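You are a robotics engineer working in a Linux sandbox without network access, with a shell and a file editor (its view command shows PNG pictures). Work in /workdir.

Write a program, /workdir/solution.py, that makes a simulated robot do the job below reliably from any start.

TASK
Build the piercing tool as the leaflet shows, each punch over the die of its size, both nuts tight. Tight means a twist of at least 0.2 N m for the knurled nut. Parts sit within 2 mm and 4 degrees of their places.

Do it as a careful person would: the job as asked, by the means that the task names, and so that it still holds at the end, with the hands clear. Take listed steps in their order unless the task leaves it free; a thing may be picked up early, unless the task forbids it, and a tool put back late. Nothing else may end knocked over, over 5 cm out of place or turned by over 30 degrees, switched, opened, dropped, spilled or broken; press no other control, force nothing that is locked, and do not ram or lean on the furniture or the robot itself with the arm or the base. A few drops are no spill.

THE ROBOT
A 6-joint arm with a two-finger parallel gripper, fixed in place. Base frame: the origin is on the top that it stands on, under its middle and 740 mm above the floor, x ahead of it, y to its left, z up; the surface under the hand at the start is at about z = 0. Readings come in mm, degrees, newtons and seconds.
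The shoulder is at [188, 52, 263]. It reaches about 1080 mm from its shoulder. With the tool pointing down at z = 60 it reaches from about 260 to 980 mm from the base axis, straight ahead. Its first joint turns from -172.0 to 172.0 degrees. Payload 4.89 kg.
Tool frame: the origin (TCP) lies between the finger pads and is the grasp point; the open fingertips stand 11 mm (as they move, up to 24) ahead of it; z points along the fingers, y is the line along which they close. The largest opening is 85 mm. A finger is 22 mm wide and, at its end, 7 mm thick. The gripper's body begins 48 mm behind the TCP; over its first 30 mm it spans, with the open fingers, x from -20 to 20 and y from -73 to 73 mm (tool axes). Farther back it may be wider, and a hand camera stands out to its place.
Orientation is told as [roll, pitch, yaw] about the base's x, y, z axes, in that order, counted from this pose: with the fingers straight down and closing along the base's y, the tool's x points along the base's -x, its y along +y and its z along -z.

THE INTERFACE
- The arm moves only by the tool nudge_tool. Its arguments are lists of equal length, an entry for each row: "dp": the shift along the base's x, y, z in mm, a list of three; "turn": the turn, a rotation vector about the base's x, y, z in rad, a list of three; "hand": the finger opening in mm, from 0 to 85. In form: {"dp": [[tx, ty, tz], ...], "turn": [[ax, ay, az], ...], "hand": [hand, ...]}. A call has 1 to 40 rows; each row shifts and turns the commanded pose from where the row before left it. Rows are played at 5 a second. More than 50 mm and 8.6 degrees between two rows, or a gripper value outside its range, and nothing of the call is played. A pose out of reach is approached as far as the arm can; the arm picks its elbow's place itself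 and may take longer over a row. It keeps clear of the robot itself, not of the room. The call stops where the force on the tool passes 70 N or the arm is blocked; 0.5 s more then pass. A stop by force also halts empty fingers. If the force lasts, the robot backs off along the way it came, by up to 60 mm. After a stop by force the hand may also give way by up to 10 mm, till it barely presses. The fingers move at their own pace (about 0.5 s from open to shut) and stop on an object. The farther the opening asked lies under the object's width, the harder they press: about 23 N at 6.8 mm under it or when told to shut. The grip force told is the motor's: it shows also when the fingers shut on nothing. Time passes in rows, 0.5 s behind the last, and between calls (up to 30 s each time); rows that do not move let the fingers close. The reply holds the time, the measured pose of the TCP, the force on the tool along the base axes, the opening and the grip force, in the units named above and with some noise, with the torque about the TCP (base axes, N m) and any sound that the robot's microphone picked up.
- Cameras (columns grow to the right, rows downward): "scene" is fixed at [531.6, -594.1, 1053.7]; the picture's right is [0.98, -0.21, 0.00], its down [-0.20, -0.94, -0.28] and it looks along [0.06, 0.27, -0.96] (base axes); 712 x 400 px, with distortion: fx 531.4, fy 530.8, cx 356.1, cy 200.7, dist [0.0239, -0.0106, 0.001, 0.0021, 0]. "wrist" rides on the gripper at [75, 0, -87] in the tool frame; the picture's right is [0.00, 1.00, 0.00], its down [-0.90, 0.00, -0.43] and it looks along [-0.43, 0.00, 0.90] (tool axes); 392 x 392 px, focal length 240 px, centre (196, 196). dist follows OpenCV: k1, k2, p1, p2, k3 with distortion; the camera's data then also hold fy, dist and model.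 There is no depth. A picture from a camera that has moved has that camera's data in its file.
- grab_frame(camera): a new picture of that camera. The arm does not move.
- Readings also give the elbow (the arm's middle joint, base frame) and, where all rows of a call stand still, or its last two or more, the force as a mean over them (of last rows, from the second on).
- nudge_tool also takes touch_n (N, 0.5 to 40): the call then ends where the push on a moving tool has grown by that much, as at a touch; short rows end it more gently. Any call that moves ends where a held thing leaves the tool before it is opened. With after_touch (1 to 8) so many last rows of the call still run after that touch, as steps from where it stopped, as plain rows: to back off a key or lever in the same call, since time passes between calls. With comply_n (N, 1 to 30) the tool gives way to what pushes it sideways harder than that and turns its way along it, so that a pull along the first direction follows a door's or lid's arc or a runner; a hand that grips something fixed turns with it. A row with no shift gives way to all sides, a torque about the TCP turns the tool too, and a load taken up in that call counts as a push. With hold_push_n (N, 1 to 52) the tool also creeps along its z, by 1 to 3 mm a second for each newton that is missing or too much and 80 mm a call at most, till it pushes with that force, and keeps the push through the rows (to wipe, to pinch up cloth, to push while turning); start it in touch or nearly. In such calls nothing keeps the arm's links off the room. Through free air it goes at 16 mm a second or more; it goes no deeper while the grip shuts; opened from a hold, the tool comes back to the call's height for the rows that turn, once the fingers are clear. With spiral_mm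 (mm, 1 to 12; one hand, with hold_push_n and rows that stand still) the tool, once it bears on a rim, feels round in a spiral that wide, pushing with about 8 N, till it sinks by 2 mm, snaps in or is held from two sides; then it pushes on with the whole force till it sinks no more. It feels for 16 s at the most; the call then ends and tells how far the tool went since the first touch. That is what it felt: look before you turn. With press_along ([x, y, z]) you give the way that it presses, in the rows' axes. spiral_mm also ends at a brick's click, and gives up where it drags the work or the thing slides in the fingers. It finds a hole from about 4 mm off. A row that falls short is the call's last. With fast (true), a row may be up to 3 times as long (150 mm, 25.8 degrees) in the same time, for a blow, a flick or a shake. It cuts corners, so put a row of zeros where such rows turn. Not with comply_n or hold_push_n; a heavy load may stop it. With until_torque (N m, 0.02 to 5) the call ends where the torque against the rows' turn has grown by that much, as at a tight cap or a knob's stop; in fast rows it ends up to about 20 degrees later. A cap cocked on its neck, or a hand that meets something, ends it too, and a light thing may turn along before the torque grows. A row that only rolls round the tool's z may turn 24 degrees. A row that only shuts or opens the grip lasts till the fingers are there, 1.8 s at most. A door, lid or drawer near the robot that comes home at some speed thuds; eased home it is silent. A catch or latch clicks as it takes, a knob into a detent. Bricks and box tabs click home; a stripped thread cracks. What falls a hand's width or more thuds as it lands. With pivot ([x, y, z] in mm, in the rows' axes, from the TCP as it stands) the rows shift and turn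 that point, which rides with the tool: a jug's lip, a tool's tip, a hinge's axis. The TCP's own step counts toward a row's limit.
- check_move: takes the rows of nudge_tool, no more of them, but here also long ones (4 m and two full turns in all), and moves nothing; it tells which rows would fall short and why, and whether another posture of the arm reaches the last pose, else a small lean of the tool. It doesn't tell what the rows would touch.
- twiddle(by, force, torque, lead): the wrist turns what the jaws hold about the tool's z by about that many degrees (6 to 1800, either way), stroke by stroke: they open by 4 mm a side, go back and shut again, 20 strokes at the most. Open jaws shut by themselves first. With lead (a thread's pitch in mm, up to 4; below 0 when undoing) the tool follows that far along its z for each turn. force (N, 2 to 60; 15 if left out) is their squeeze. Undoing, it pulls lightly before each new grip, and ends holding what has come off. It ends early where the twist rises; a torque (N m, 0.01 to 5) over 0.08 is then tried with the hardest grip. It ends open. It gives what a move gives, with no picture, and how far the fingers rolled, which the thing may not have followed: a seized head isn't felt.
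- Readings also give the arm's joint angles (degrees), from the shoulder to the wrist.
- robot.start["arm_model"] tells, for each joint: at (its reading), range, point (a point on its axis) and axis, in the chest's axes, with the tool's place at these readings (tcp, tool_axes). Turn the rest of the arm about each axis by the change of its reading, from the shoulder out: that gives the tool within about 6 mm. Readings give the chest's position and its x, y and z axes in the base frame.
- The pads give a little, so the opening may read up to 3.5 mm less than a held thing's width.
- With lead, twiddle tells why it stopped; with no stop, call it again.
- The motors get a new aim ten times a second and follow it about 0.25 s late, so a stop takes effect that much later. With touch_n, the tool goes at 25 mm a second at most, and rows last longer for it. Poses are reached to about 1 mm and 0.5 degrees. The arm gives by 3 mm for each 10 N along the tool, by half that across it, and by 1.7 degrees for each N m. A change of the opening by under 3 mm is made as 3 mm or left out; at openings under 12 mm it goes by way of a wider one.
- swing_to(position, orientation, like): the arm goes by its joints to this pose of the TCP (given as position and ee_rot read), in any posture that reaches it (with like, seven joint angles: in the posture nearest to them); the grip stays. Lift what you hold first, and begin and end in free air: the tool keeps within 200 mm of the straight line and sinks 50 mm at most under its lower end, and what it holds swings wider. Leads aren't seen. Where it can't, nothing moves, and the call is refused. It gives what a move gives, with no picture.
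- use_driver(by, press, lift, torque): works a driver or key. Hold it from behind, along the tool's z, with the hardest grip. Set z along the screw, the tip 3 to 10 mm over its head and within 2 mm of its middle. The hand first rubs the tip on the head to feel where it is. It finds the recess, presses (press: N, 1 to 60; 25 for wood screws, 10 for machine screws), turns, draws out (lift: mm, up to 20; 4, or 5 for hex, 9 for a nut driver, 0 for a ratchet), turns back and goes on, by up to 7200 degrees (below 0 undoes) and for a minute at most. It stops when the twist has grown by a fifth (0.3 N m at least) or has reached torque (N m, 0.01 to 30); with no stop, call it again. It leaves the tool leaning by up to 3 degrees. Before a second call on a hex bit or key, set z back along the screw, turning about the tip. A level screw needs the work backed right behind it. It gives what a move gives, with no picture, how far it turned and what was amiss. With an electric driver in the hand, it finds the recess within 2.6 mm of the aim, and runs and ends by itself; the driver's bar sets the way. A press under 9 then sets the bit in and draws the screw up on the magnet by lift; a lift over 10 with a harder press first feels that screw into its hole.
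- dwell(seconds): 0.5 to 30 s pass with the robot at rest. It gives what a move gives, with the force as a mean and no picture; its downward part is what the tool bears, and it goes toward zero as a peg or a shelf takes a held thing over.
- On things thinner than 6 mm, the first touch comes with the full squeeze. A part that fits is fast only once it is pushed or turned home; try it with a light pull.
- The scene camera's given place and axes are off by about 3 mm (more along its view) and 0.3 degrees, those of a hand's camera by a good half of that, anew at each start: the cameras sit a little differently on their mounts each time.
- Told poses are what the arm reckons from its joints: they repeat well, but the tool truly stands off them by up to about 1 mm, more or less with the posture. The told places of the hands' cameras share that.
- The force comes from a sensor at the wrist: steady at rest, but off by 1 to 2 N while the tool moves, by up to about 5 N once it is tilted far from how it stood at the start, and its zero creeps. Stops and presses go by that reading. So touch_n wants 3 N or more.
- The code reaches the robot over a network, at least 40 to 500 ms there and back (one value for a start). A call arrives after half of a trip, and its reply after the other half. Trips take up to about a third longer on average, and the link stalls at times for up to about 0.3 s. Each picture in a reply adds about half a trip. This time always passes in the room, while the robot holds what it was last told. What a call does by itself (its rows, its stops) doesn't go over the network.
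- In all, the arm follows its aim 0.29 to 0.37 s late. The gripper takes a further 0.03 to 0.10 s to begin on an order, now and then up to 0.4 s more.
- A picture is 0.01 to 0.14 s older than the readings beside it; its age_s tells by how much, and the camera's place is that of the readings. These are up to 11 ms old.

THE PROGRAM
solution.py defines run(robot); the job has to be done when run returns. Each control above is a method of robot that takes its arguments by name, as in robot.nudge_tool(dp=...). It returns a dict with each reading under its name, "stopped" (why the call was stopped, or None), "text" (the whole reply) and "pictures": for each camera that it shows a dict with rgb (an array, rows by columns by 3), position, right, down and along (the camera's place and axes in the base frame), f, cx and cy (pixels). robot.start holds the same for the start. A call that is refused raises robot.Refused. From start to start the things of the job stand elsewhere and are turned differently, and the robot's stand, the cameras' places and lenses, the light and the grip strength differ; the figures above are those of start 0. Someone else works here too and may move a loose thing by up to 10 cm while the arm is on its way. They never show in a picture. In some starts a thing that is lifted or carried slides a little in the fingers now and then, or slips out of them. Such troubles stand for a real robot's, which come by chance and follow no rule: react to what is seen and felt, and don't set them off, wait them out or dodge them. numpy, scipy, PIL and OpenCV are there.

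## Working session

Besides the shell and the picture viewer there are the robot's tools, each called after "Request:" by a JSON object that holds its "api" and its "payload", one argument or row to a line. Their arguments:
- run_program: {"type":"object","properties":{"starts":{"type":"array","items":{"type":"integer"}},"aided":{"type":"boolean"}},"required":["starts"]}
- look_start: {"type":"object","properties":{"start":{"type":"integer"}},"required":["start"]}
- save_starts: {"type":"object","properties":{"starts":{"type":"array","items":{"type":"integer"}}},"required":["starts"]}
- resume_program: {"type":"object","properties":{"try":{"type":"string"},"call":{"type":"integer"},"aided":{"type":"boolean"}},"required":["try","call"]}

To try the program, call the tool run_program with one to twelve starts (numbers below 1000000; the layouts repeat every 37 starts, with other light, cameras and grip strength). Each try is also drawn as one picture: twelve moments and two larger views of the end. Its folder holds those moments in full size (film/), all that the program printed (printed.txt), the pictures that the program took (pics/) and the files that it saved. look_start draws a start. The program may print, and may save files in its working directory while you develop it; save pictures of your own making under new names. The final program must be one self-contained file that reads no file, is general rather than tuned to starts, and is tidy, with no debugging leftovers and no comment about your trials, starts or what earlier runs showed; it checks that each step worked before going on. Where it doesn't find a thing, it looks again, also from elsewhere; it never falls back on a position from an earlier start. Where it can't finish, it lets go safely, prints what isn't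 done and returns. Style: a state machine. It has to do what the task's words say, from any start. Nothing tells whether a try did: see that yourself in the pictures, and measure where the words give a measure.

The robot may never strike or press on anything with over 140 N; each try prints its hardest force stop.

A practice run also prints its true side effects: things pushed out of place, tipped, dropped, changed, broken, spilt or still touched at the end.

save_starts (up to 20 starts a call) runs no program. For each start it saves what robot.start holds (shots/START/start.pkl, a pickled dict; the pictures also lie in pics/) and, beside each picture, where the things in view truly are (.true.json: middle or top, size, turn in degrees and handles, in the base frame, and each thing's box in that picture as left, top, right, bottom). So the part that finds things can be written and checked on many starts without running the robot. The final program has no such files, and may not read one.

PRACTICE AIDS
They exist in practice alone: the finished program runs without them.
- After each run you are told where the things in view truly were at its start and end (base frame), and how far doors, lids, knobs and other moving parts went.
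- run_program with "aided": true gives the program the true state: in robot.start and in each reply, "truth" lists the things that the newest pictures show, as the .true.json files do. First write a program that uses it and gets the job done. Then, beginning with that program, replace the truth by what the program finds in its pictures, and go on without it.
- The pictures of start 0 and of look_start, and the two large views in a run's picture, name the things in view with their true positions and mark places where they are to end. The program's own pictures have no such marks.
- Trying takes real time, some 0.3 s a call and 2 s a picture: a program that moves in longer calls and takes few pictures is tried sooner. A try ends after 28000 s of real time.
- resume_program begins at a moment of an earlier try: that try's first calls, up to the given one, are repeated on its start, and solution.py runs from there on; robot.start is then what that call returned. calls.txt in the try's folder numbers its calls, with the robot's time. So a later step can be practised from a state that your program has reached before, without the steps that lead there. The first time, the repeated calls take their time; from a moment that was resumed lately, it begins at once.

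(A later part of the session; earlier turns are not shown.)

View /workdir/tmp/m1.png

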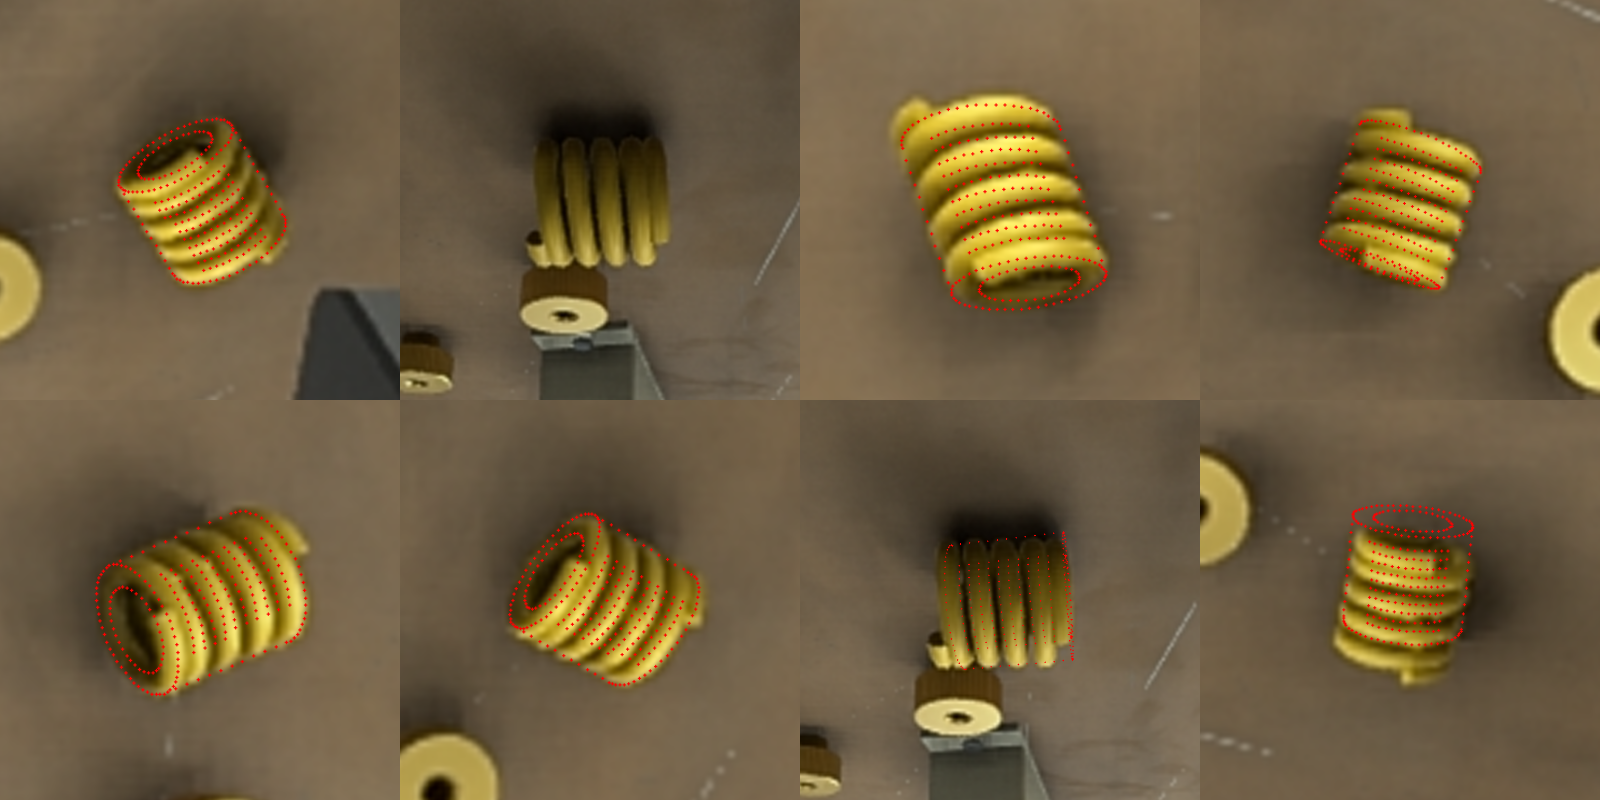

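```bash
cd /workdir; ls; wc -l src/*.py
```

```text
base_dev.py
build.sh
core.py
dev.py
ed.py
pics
runs
shots
solution.py
src
start0
t_bars.py
t_cal.py
t_dbg.py
t_fix.py
t_held.py
t_inhand.py
t_ins.py
t_l3.py
t_l4.py
t_l5.py
t_leaf.py
t_leaf2.py
t_look.py
t_lying.py
t_lying2.py
t_nut.py
t_nut2.py
t_pecks.py
t_plan.py
t_pp.py
t_pp2.py
t_slides.py
t_slips.py
t_sweep.py
t_tune.py
t_why.py
tmp
  331 src/a_head.py
  285 src/b_vision.py
  199 src/c_bench.py
  299 src/d_arm.py
  122 src/e_grips.py
  478 src/f_job.py
   77 src/zz_dev.py
   25 src/zz_far.py
   84 src/zz_mech.py
   21 src/zz_probe.py
   22 src/zz_resume.py
   56 src/zz_survey.py
 1999 total
```

```bash
cd /workdir; cat src/a_head.py src/b_vision.py
```

```text
"""Build the piercing tool as its leaflet shows.

The program is a state machine (class Job).  It surveys the bench, calibrates
the hand camera on the bolster and then, for each part in the leaflet's order,
finds it, picks it up, seats it and checks it with a picture.

Lengths are in mm and forces in N.  Poses are 4 x 4 matrices in the base frame.
The frame of a part lies in the middle of its underside, with z up.
"""
import re
from dataclasses import dataclass
from functools import lru_cache

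import cv2
import numpy as np
from scipy.spatial.transform import Rotation

UP = np.array([0.0, 0.0, 1.0])
ALL_ROUND = tuple(range(0, 360, 15))


# ---------------------------------------------------------------- geometry

def unit(v):
    v = np.asarray(v, float)
    return v / np.maximum(np.linalg.norm(v, axis=-1, keepdims=True), 1e-12)


def frame(axes=np.eye(3), origin=(0, 0, 0)):
    pose = np.eye(4)
    pose[:3, :3], pose[:3, 3] = axes, origin
    return pose


def shift(x=0.0, y=0.0, z=0.0):
    return frame(origin=(x, y, z))


def turn(axis, degrees):
    return frame(Rotation.from_euler(axis, degrees, degrees=True).as_matrix())


def twist(motion):
    """The pose for a shift (first three numbers) and a rotation vector."""
    return frame(cv2.Rodrigues(np.array(motion[3:], float))[0], motion[:3])


def inverse(pose):
    return frame(pose[:3, :3].T, -pose[:3, :3].T @ pose[:3, 3])


def apply(pose, points):
    return np.asarray(points, float) @ pose[:3, :3].T + pose[:3, 3]


def moved(pose, offset):
    return frame(pose[:3, :3], pose[:3, 3] + offset)


def spun(pose, spins):
    return np.array([pose @ turn("z", spin) for spin in spins])


def angle(a, b):
    """Degrees between two directions."""
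    return float(np.degrees(np.arccos(np.clip(unit(a) @ unit(b), -1, 1))))


def apart(a, b):
    return float(np.linalg.norm(a[:3, 3] - b[:3, 3]))


def swing(a, b):
    """The shortest rotation that takes direction a to direction b."""
    return twist(np.r_[0, 0, 0, unit(np.cross(a, b)) * np.radians(angle(a, b))])


def ramp(value, low, high):
    return np.clip((value - low) / (high - low), 0, 1)


class Solid:
    """A box, or a cylinder along z, centred in its frame."""

    def __init__(self, pose, half, round_=False):
        self.pose, self.half, self.round = pose, np.array(half, float), round_
        self.ball = np.append(pose[:3, 3], np.sqrt(self.half @ self.half))

    @classmethod
    def box(cls, x, y, z):
        low, high = np.sort(np.array([x, y, z], float)).T
        return cls(frame(origin=(low + high) / 2), (high - low) / 2)

    @classmethod
    def rod(cls, radius, foot, top, x=0.0, y=0.0):
        return cls(shift(x, y, (foot + top) / 2), (radius, radius, (top - foot) / 2), True)

    def at(self, pose):
        return Solid(pose @ self.pose, self.half, self.round)

    def hull(self, grow=0.0):
        """Points whose convex hull is the solid."""
        a = np.radians(np.arange(0, 360, 30))
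        rim = np.c_[np.cos(a), np.sin(a)] if self.round else [(1, 1), (1, -1), (-1, 1), (-1, -1)]
        points = np.array([(x, y, z) for x, y in rim for z in (-1, 1)])
        return apply(self.pose, points * (self.half + grow))

    def distance(self, points):
        q = np.abs((points - self.pose[:3, 3]) @ self.pose[:3, :3])
        if self.round:
            q = np.stack([np.hypot(q[..., 0], q[..., 1]), q[..., 2]], -1) - self.half[1:]
        else:
            q = q - self.half
        return np.linalg.norm(np.maximum(q, 0), axis=-1) + np.minimum(q.max(-1), 0)

    def hides(self, points, eye, grow=0.0):
        """Which of the points lie behind the solid, seen from the eye."""
        half = self.half + grow
        start, ray = (eye - self.pose[:3, 3]) @ self.pose[:3, :3], (points - eye) @ self.pose[:3, :3]
        ray[np.abs(ray) < 1e-9] = 1e-9
        a, b = (-half - start) / ray, (half - start) / ray
        enter = np.maximum(np.minimum(a, b).max(1), 0)
        leave = np.minimum(np.maximum(a, b).min(1), 1)
        hit = enter < leave
        if self.round:
            nearest = -(ray[:, :2] @ start[:2]) / (ray[:, :2] ** 2).sum(1)
            t = np.minimum(np.maximum(nearest, enter), leave)
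            hit &= np.linalg.norm(start[:2] + t[:, None] * ray[:, :2], axis=1) < half[0]
        return hit


def placed(solids, pose):
    return [solid.at(pose) for solid in solids]


@lru_cache(None)
def circle(radius, z, x=0.0, spacing=1.5):
    """Points and tangents of a level circle."""
    a = np.linspace(0, 2 * np.pi, max(14, int(2 * np.pi * radius / spacing)), endpoint=False)
    return (np.c_[x + radius * np.cos(a), radius * np.sin(a), np.full(len(a), z)],
            np.c_[-np.sin(a), np.cos(a), np.zeros(len(a))])


def line(a, b, spacing=3.0):
    """Points and tangents of a straight edge, short of its corners."""
    a, b = np.array(a, float), np.array(b, float)
    count = max(2, int(np.linalg.norm(b - a) / spacing))
    t = (np.arange(count) + 1) / (count + 1)
    return a + t[:, None] * (b - a), np.tile(unit(b - a), (count, 1))


def flanks(radius, foot, top, eye, x=0.0):
    """The two outlines of an upright cylinder, seen from the eye."""
    spread = np.arccos(min(radius / max(np.hypot(eye[0] - x, eye[1]), 1e-6), 1))
    sides = np.arctan2(eye[1], eye[0] - x) + np.array([spread, -spread])
    spots = np.c_[x + radius * np.cos(sides), radius * np.sin(sides)]
    spacing = 2.0 / max(np.hypot(eye[0] - x, eye[1]) / np.linalg.norm(eye), 0.05)
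    return [line((*spot, foot), (*spot, top), spacing) for spot in spots]


@lru_cache(None)
def rectangle(x, y, z):
    corners = [(x[0], y[0], z), (x[1], y[0], z), (x[1], y[1], z), (x[0], y[1], z)]
    return tuple(line(a, b) for a, b in zip(corners, corners[1:] + corners[:1]))


# ---------------------------------------------------------------- the parts

class Turned:
    """A round part: a stack of (radius, foot, top) sections, perhaps bored.

    The fingers take it by its last section.  Its holds are the heights down to
    which they may reach, best first.  Its twins are the turns that leave it
    unchanged, its falls the poses in which it comes to lie (or to lean, tipped
    by so many degrees); its footprint and margin are those of it lying.
    """

    def __init__(self, name, finish, sections, holds, bore=0.0, chamfer=0.0, tipped=None):
        self.name, self.finish, self.sections, self.holds = name, finish, sections, holds
        self.bore, self.chamfer = bore, chamfer
        self.radius, self.neck, self.height = sections[-1]
        self.width = 2 * self.radius
        self.solids = [Solid.rod(*section) for section in sections]
        self.opaque = [Solid.rod(r, foot + chamfer, top - chamfer) for r, foot, top in sections]
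        self.flipped = shift(z=self.height) @ turn("y", 180)
        self.twins = np.vstack([spun(way, ALL_ROUND) for way in (np.eye(4), self.flipped)[:1 if self.neck else 2]])
        half, stem = self.height / 2, self.radius - sections[0][0]
        droop = np.degrees(np.arctan2(stem, self.neck)) if self.neck > half else 0.0
        self.lying = shift(self.neck - half, 0, self.radius) @ turn("y", 90 - droop) @ shift(z=-self.neck)
        self.falls = [self.lying]
        if tipped:
            edge = shift(sections[0][0])
            self.falls.append(shift(-4) @ turn("y", tipped) @ inverse(edge))
        self.footprint = [(foot - half, top - half, -r, r) for r, foot, top in sections]
        self.margin = [(-half - 7, half + 7, -self.radius - 7, self.radius + 7)]

    def edges(self, eye):
        curves = [circle(self.radius - self.chamfer, self.height)] if self.chamfer else []
        for radius, foot, top in self.sections:
            curves += flanks(radius, foot + self.chamfer, top - self.chamfer, eye)
            curves += [circle(radius, foot + self.chamfer), circle(radius, top - self.chamfer)]
        if self.bore:
            curves += [circle(self.bore, 0), circle(self.bore, self.height)]
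        return curves


class Coil(Turned):
    """A spring of round wire: its outlines lie short of its ends by the chamfer, and from the side it is ribbed."""

    def edges(self, eye):
        ends = self.chamfer, self.height - self.chamfer
        curves = flanks(self.radius, *ends, eye) + [circle(r, z) for r in (self.radius, self.bore) for z in ends]
        for z in np.arange(6.0, self.height - 5, 2.0):
            points, tangents = circle(self.radius, z)
            facing = (unit(eye - points) * np.cross(tangents, UP)).sum(1) > 0.7
            curves.append((points[facing], tangents[facing]))
        return curves


class Plate:
    """A flat part with (x, diameter) holes and studs along its middle line.

    Seen from above it fills its footprint and leaves its margin bare.
    """

    holds, bevel = (2.0, 4.0, 5.5), 0.2

    def __init__(self, name, finish, size, holes=(), studs=(), flange=0.0):
        self.name, self.finish, self.holes, self.studs = name, finish, holes, studs
        self.length, self.width, self.height = size
        self.twins = spun(np.eye(4), (0, 180) if all((-x, d) in holes for x, d in holes) else (0,))
        x, y = self.length / 2, self.width / 2
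        self.footprint, self.margin = [(-x, x, -y, y)], [(-x - 12, x + 12, -y - 12, y + 12)]
        self.solids = [Solid.box((-x, x), (-y, y), (0, self.height))]
        self.solids += [Solid.rod(STUD_RADIUS, self.height, STUD_TOP, at) for at in studs]
        self.solids += [Solid.box((-x - flange, x + flange), (-y, y), (0, 5))] if flange else []
        self.opaque = self.solids

    def edges(self, eye):
        x, y = self.length / 2 - self.bevel, self.width / 2 - self.bevel
        curves = list(rectangle((-x, x), (-y, y), self.height))
        curves += [circle(d / 2, self.height, at, 2.0) for at, d in self.holes]
        for at in self.studs:
            curves += flanks(STUD_RADIUS, self.height, STUD_TOP, eye, at)
        return curves


class Rails:
    """The two bars on which plates are laid out."""

    name, finish, height = "rails", "cream", 10.0
    footprint = [(-145, 145, y - 6, y + 6) for y in (-54, 54)]
    margin = [(-160, 160, y - 18, y + 18) for y in (-54, 54)]
    solids = opaque = [Solid.box(bar[:2], bar[2:], (0, 10)) for bar in footprint]

    def edges(self, eye):
        return [edge for bar in self.footprint for edge in rectangle(bar[:2], bar[2:], self.height)]


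class Leaflet:
    """The leaning board; its frame lies in the middle of its lower edge."""

    name, finish, height = "leaflet", "print", 2.0
    board = shift(z=4) @ turn("x", 60.8)
    footprint = [(-210, 210, 0, 40)]
    margin = [(-250, 250, -20, 0), (-250, -215, 0, 30), (215, 250, 0, 30)]
    solids = opaque = [Solid.box((-210, 210), (0, 297), (-4, 0)).at(board),
                       Solid.box((-210, 210), (3, 193), (0, 2))]

    def edges(self, eye):
        return [(apply(self.board, points), tangents @ self.board[:3, :3].T)
                for points, tangents in rectangle((-210, 210), (0, 297), 0)]


STUD_RADIUS, STUD_TOP = 3.0, 38.0
THREAD_PITCH = 1.0
PILLAR_X = (-72.0, 72.0)
STUD_X = (-46.0, 46.0)
STATION_X = (-23.8, -1.9, 24.1)
SIZES = {"small": 6.0, "medium": 9.0, "large": 12.0}


def tool_holes(pillar, over):
    """Two pillar holes and three stations, each so much wider than its punch."""
    return ([(x, pillar) for x in PILLAR_X]
            + [(x, size + over) for x, size in zip(STATION_X, SIZES.values())])


LEAFLET, RAILS = Leaflet(), Rails()
HOLDER = Plate("holder", "cream", (210, 36, 26), [(-90, 18), (-45, 18), (0, 14), (45, 8), (90, 11)], flange=13.0)
HOLDER_FLOOR = 4.0
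BOLSTER = Plate("bolster", "green", (210, 90, 22), tool_holes(17.0, 9.0))
DIE_PLATE = Plate("die plate", "steel", (180, 46, 9), tool_holes(17.2, 9.4))
STRIPPER = Plate("stripper plate", "yellow", (180, 46, 10), tool_holes(17.2, 1.2))
PUNCH_PLATE = Plate("punch plate", "black", (180, 46, 8), tool_holes(17.2, 1.0), STUD_X)
BACKING = Plate("backing plate", "blue", (122, 40, 10), [(x, 7.4) for x in STUD_X])
PILLAR = Turned("guide pillar", "steel", [(8, 0, 87)], (60, 36), chamfer=2.0)
SPRING = Coil("die spring", "yellow", [(13.3, 0, 30)], (6, 2), bore=8.7, chamfer=3.0)
NUT = Turned("knurled nut", "yellow", [(7, 0, 7.5), (12.35, 7.5, 18)], (7, 2), bore=3.8, chamfer=0.15, tipped=49.0)
BUSHES = [Turned(f"{name} die bush", "steel", [(size / 2 + 4, 0, 17)], (9.5, 1.5), size / 2 + 0.2, 0.85)
          for name, size in SIZES.items()]
PUNCHES = [Turned(f"{name} punch", "steel", [(size / 2, 0, 43), (size / 2 + 3, 43, 53)], (44.8, 42, 33.5), chamfer=0.5)
           for name, size in SIZES.items()]
UNKNOWN = Turned("unknown thing", "steel", [(30, 0, 20)], ())
PLATES = [BACKING, STRIPPER, PUNCH_PLATE, DIE_PLATE]
TURNED = [PILLAR, SPRING, NUT, *BUSHES, *PUNCHES]


@dataclass
class Seat:
    """A part's place over the bolster: its foot enters at the mouth and ends at z."""

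    shape: object
    x: float
    z: float
    mouth: float
    host: object = BOLSTER


PLATE_Z = 70.7
SEATS = [
    *(Seat(PILLAR, x, 4, 22) for x in PILLAR_X),
    *(Seat(bush, x, 14, 22) for bush, x in zip(BUSHES, STATION_X)),
    Seat(DIE_PLATE, 0, 22, 91),
    Seat(STRIPPER, 0, 31, 91),
    *(Seat(SPRING, x, 41, 91) for x in PILLAR_X),
    Seat(PUNCH_PLATE, 0, PLATE_Z, 91),
    *(Seat(punch, x, 35.7, 78.7, PUNCH_PLATE) for punch, x in zip(PUNCHES, STATION_X)),
    Seat(BACKING, 0, 88.7, 109, PUNCH_PLATE),
    *(Seat(NUT, x, 104.8, 109, PUNCH_PLATE) for x in STUD_X),
]


# ---------------------------------------------------------------- pictures

class View:
    """A picture with its camera, ready for colour and edge measurements."""

    def __init__(self, picture, blockers=(), mount=np.eye(4)):
        axes = np.array([picture["right"], picture["down"], picture["along"]], float).T
        self.told = frame(Rotation.from_matrix(axes).as_matrix(), picture["position"])
        self.camera = self.told @ mount
        self.focal = np.array([picture["f"], picture.get("fy", picture["f"])], float)
        self.centre = np.array([picture["cx"], picture["cy"]], float) - 0.5
        self.dist = np.array(picture.get("dist", np.zeros(5)), float)
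        self.blockers = list(blockers)
        self.rgb = np.asarray(picture["rgb"], np.float32)[..., :3]
        self.size = np.array(self.rgb.shape[1::-1])
        red, green, blue = cv2.split(cv2.GaussianBlur(self.rgb, (0, 0), 0.7))
        level = (red + green + blue) / 3
        channels = np.dstack([level, 0.8 * (red - blue), green - (red + blue) / 2])
        self.gx = cv2.Scharr(channels, cv2.CV_32F, 1, 0) / 32
        self.gy = cv2.Scharr(channels, cv2.CV_32F, 0, 1) / 32
        self.faint = 1.5 + 1.2 * float(np.median(np.linalg.norm(self.gx, axis=2)))
        red, green, blue = np.log(red + 8), np.log(green + 8), np.log(blue + 8)
        tone = np.dstack([(red + green + blue) / 3, red - blue, green - (red + blue) / 2])
        wood = (np.abs(tone[..., 1] - 0.52) < 0.26) & (np.abs(tone[..., 2] - 0.03) < 0.07)
        self.tone = tone - (np.median(tone[wood], 0) if wood.any() else np.zeros(3, np.float32))

    @property
    def eye(self):
        return self.camera[:3, 3]

    def project(self, points):
        q = (np.asarray(points, float) - self.eye) @ self.camera[:3, :3]
        xy = q[..., :2] / np.maximum(q[..., 2:], 1.0)
        if self.dist.any():
            k1, k2, p1, p2, k3 = self.dist[:5]
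            x, y = np.moveaxis(np.clip(xy, -1.3, 1.3), -1, 0)
            r2 = x * x + y * y
            gain = 1 + r2 * (k1 + r2 * (k2 + r2 * k3))
            xy = np.stack([x * gain + 2 * p1 * x * y + p2 * (r2 + 2 * x * x),
                           y * gain + p1 * (r2 + 2 * y * y) + 2 * p2 * x * y], -1)
        return xy * self.focal + self.centre

    def scale(self, point):
        """Pixels for each mm at that point."""
        return self.focal[0] / np.linalg.norm(point - self.eye)

    def along_sight(self, point, z):
        """The point at height z that shows in the same place as the given one."""
        return self.eye + (point - self.eye) * (z - self.eye[2]) / (point[2] - self.eye[2])

    def sees(self, points, others=()):
        uv = self.project(points)
        seen = ((uv > 3) & (uv < self.size - 4)).all(1)
        solids = [*self.blockers, *others]
        if solids and seen.any():
            middle = points[seen].mean(0)
            extent = np.linalg.norm(points[seen] - middle, axis=1).max()
            balls, ray = np.array([solid.ball for solid in solids]), middle - self.eye
            t = np.clip((balls[:, :3] - self.eye) @ ray / (ray @ ray), 0, 1)
            miss = np.linalg.norm(self.eye + t[:, None] * ray - balls[:, :3], axis=1) - balls[:, 3]
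            for k in np.flatnonzero(miss < extent + 2):
                seen &= ~solids[k].hides(points, self.eye, 0.7)
        return seen

    def cover(self, solids, grow=0.0):
        """A mask of the pixels that the solids take up."""
        mask = np.zeros(self.rgb.shape[:2], np.uint8)
        for solid in solids:
            uv = np.clip(self.project(solid.hull(grow)), -3000, 3000)
            cv2.fillConvexPoly(mask, cv2.convexHull(np.round(uv).astype(np.int32)), 1)
        return mask > 0

    def colour(self, finish):
        """How much each pixel looks like that finish (0 to 1), judged against the bench."""
        light, warm, green = cv2.split(self.tone)
        grey = ramp(-warm, 0.14, 0.3) * ramp(warm, -0.8, -0.65) * ramp(-green, -0.11, -0.06)
        if finish == "steel":
            return grey * ramp(light, -0.7, -0.3)
        if finish == "black":
            return grey * ramp(-light, 0.05, 0.35)
        if finish == "cream":
            return grey * ramp(light, 0.1, 0.35) * ramp(warm, -0.46, -0.38)
        if finish == "yellow":
            return ramp(green, 0.05, 0.11) * ramp(warm, -0.35, -0.22)
        if finish == "green":
            return ramp(green, 0.08, 0.14) * ramp(-warm, 0.3, 0.42)
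        if finish == "blue":
            return ramp(-warm, 0.7, 0.9)
        wood = ramp(-np.abs(warm), -0.26, -0.16) * ramp(-np.abs(green), -0.08, -0.05)
        return wood if finish == "wood" else 1 - wood

    def sample(self, image, uv, smooth=cv2.INTER_LINEAR):
        uv = np.asarray(uv, np.float32)
        return cv2.remap(image, uv if uv.ndim == 3 else uv[None], None, smooth)


class Plan:
    """A level square of the room, onto which views are laid flat."""

    def __init__(self, views, centre, reach, z, step, known=()):
        offsets = np.arange(-reach, reach + step, step)
        x, y = np.meshgrid(centre[0] + offsets, centre[1] + offsets)
        self.points, self.step = np.dstack([x, y, np.full_like(x, z)]), step
        self.layers = []
        for view in views:
            free = ~(view.cover(view.blockers, 2) | view.cover(known, 1))
            uv = view.project(self.points).astype(np.float32)
            near = 400 / np.linalg.norm(self.points - view.eye, axis=2)
            self.layers.append((view, uv, view.sample(free.astype(np.float32), uv) * near ** 4))
        self.seen = sum(weight for _, _, weight in self.layers)

    def colour(self, finish):
        total = sum(view.sample(view.colour(finish), uv) * weight for view, uv, weight in self.layers)
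        return (total / (self.seen + 1e-4)).astype(np.float32)

    def stencil(self, boxes, yaw, size):
        """A mask of the (x0, x1, y0, y1) boxes, turned by the yaw."""
        n = int(size / self.step) + 1
        y, x = np.mgrid[-n:n + 1, -n:n + 1] * self.step
        c, s = np.cos(np.radians(yaw)), np.sin(np.radians(yaw))
        u, v = c * x + s * y, c * y - s * x
        inside = np.max([np.min([u - x0, x1 - u, v - y0, y1 - v], 0) for x0, x1, y0, y1 in boxes], 0)
        return ramp(inside, -self.step / 2, self.step / 2).astype(np.float32)

    def blur(self, image, mm):
        return cv2.GaussianBlur(image, (0, 0), mm / self.step)


def correlate(image, kernel):
    return cv2.filter2D(image, -1, kernel, borderType=cv2.BORDER_CONSTANT)


def find_flat(shape, plan, count=3):
    """The likeliest poses of a thing that lies flat on the bench, judged by its colour in the plan."""
    like = plan.colour(shape.finish)
    contrast = like - plan.colour("wood")
    size = np.hypot(*np.abs(shape.margin).reshape(-1, 2, 2).max((0, 2)))

    def respond(yaw):
        inside = plan.stencil(shape.footprint, yaw, size)
        outside = plan.stencil(shape.margin, yaw, size) * (1 - inside)
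        merit = correlate(contrast, inside / inside.sum() - 0.7 * outside / outside.sum())
        return merit * (correlate(like, outside / outside.sum()) < 0.3) if isinstance(shape, Turned) else merit

    yaws = np.arange(0, 180 if isinstance(shape, (Plate, Rails)) else 360, min(450 / size, 15))
    merit = np.array([respond(yaw) for yaw in yaws])
    merit[:, plan.blur(like, min(size / 2, 35)) < 0.03] = 0
    rest = shift(z=-shape.radius if isinstance(shape, Turned) else -shape.height)
    poses = []
    while len(poses) < count and merit.max() > 0.5:
        k, row, column = np.unravel_index(merit.argmax(), merit.shape)
        spot = plan.points[row, column]
        poses.append(shift(*spot) @ turn("z", yaws[k]) @ rest)
        merit[:, np.linalg.norm(plan.points - spot, axis=2) < 0.5 * size] = 0
    return poses


def find_blobs(finish, plan, size=9.0):
    """Points of the plan that show small round patches of that finish."""
    smooth = plan.blur(plan.colour(finish), size)
    xx, xy, yy = (cv2.Sobel(smooth, -1, *order) / 4 for order in ((2, 0), (1, 1), (0, 2)))
    roundness = -((xx + yy) / 2 + np.hypot((xx - yy) / 2, xy)) * (size / plan.step) ** 2
    peaks = (roundness == cv2.dilate(roundness, np.ones((11, 11)))) & (roundness > 0.035)
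    return plan.points[peaks & (plan.blur(plan.colour("wood"), 2 * size) > 0.2)]


def outline(shape, pose, view, others=()):
    """The edge points and tangents that the view shows, and their share of all."""
    eye = apply(inverse(pose), view.eye)
    points, tangents = (np.vstack(part) for part in zip(*shape.edges(eye)))
    own = np.ones(len(points), bool)
    for solid in shape.opaque:
        own &= ~solid.hides(points, eye, -0.1)
    points, tangents = points[own], tangents[own]
    seen = view.sees(apply(pose, points), others)
    return points[seen], tangents[seen], seen.sum() / max(len(seen), 1)


def normals(view, pose, points, tangents):
    uv = view.project(apply(pose, points))
    along = unit(view.project(apply(pose, points + 0.1 * tangents)) - uv)
    return uv, along[:, ::-1] * (1, -1)


def nearest_edges(view, uv, normal, reach):
    """Across each outline point: the offset of the picture's edge, and how sure it is."""
    steps = np.arange(-reach - 0.5, reach + 0.6, 0.25)
    xy = uv[:, None] + steps[:, None] * normal[:, None]
    gx, gy = (view.sample(g, xy, cv2.INTER_CUBIC) for g in (view.gx, view.gy))
    nx, ny = normal[:, 0, None, None], normal[:, 1, None, None]
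    across = np.linalg.norm(gx * nx + gy * ny, axis=2)
    along = np.linalg.norm(gy * nx - gx * ny, axis=2)
    left, middle, right = across[:, :-2], across[:, 1:-1], across[:, 2:]
    sure = middle ** 2 / (middle ** 2 + 3 * along[:, 1:-1] ** 2 + view.faint ** 2)
    sure *= (middle > left) & (middle >= right)
    merit = sure * middle ** 0.3 * np.exp(-0.5 * (steps[1:-1] / (0.7 * reach)) ** 2)
    pick = np.arange(len(uv)), merit.argmax(1)
    bend = np.minimum(left[pick] - 2 * middle[pick] + right[pick], -1e-6)
    fine = np.clip(0.5 * (left[pick] - right[pick]) / bend, -0.5, 0.5)
    return steps[1:-1][pick[1]] + 0.25 * fine, sure[pick]


def slide(shape, pose, view, reach, others=()):
    """Shift a pose over the bench to where its outline lies best on the picture's edges."""
    points, tangents, _ = outline(shape, pose, view, others)
    if len(points) < 8:
        return -1.0, pose
    thin = slice(None, None, len(points) // 200 + 1)
    uv, normal = normals(view, pose, points[thin], tangents[thin])
    top = apply(pose, (0, 0, shape.height))
    offsets = np.arange(-reach, reach + 0.01, max(0.8 / view.scale(top), reach / 14))
    shifts = np.array([(x, y, 0) for x in offsets for y in offsets])
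    xy = uv[None] + (view.project(top + shifts) - view.project(top))[:, None]
    gx, gy = view.sample(view.gx, xy), view.sample(view.gy, xy)
    nx, ny = normal[:, :1].astype(np.float32), normal[:, 1:].astype(np.float32)
    across, along = ((gx * nx + gy * ny) ** 2).sum(2), ((gy * nx - gx * ny) ** 2).sum(2)
    merit = ((across - along) / (across + along + (2 * view.faint) ** 2)).mean(1)
    return float(merit.max()), moved(pose, shifts[merit.argmax()])


def edge_equations(shape, pose, view, reach, basis, others=()):
    """Weighted linear equations for a small twist of the pose in the basis frame."""
    points, tangents, _ = outline(shape, pose, view, others)
    if len(points) < 4:
        return np.zeros((0, 6)), np.zeros(0)
    uv, normal = normals(view, pose, points, tangents)
    offset, sure = nearest_edges(view, uv, normal, reach)
    local = apply(inverse(basis) @ pose, points)
    motions = [np.tile(axis, (len(local), 1)) for axis in np.eye(3)]
    motions += [np.cross(axis, local) for axis in np.eye(3)]
    slopes = np.array([((view.project(apply(basis, local + 1e-4 * m)) - uv) * normal).sum(1) / 1e-4
                       for m in motions]).T
    weight = np.sqrt(sure / (1 + (offset / (0.35 * reach)) ** 2))
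    return slopes * weight[:, None], offset * weight


def agreement(shape, pose, view, others=()):
    """How well the outline lies on edges (0 to 1), and the share of it that is in view."""
    points, tangents, share = outline(shape, pose, view, others)
    if len(points) < 8:
        return 0.0, 0.0
    offset, sure = nearest_edges(view, *normals(view, pose, points, tangents), 1.5)
    return float((sure * np.exp(-0.5 * (offset / 0.7) ** 2)).mean()), share


def fit(shape, pose, views, slack, others=(), basis=None, reaches=(3, 3, 2, 2, 1.5)):
    """Refine a pose on the pictures' edges.

    The slack tells how far it is expected to be off, along (mm) and about
    (degrees) the axes of the basis frame, which is the part's own if not given.
    """
    basis = pose if basis is None else basis
    stiffness = np.diag(1 / np.r_[slack[:3], np.radians(slack[3:])] ** 2)
    total, relative = np.zeros(6), inverse(basis) @ pose
    for reach in reaches:
        rows = [edge_equations(shape, pose, view, reach, basis, others) for view in views]
        slopes, offsets = np.vstack([r[0] for r in rows]), np.concatenate([r[1] for r in rows])
        step = np.linalg.solve(slopes.T @ slopes + stiffness, slopes.T @ offsets - stiffness @ total)
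        total += step
        basis = basis @ twist(step)
        pose = basis @ relative
    return frame(Rotation.from_matrix(pose[:3, :3]).as_matrix(), pose[:3, 3])


def calibrate(views, pose):
    """From several views of the bolster: its pose, and the hand camera's place on its mount."""
    mount, total = np.eye(4), np.zeros(12)
    slack = np.r_[20, 20, 0.5, np.radians([0.1, 0.1, 5]), 2, 2, 4, np.radians([0.3, 0.3, 0.3])]
    stiffness = np.diag(1 / slack ** 2)
    for reach in (5, 4, 3, 3, 2, 2, 1.5, 1.5):
        slopes, offsets = [], []
        for view in views:
            of_part, offset = edge_equations(BOLSTER, pose, view, reach, pose)
            of_camera = edge_equations(BOLSTER, pose, view, reach, view.camera)[0]
            slopes.append(np.c_[of_part, -of_camera])
            offsets.append(offset)
        slopes, offsets = np.vstack(slopes), np.concatenate(offsets)
        step = np.linalg.solve(slopes.T @ slopes + stiffness, slopes.T @ offsets - stiffness @ total)
        total += step
        pose, mount = pose @ twist(step[:6]), mount @ twist(step[6:])
        for view in views:
            view.camera = view.told @ mount
    return pose, mount
```

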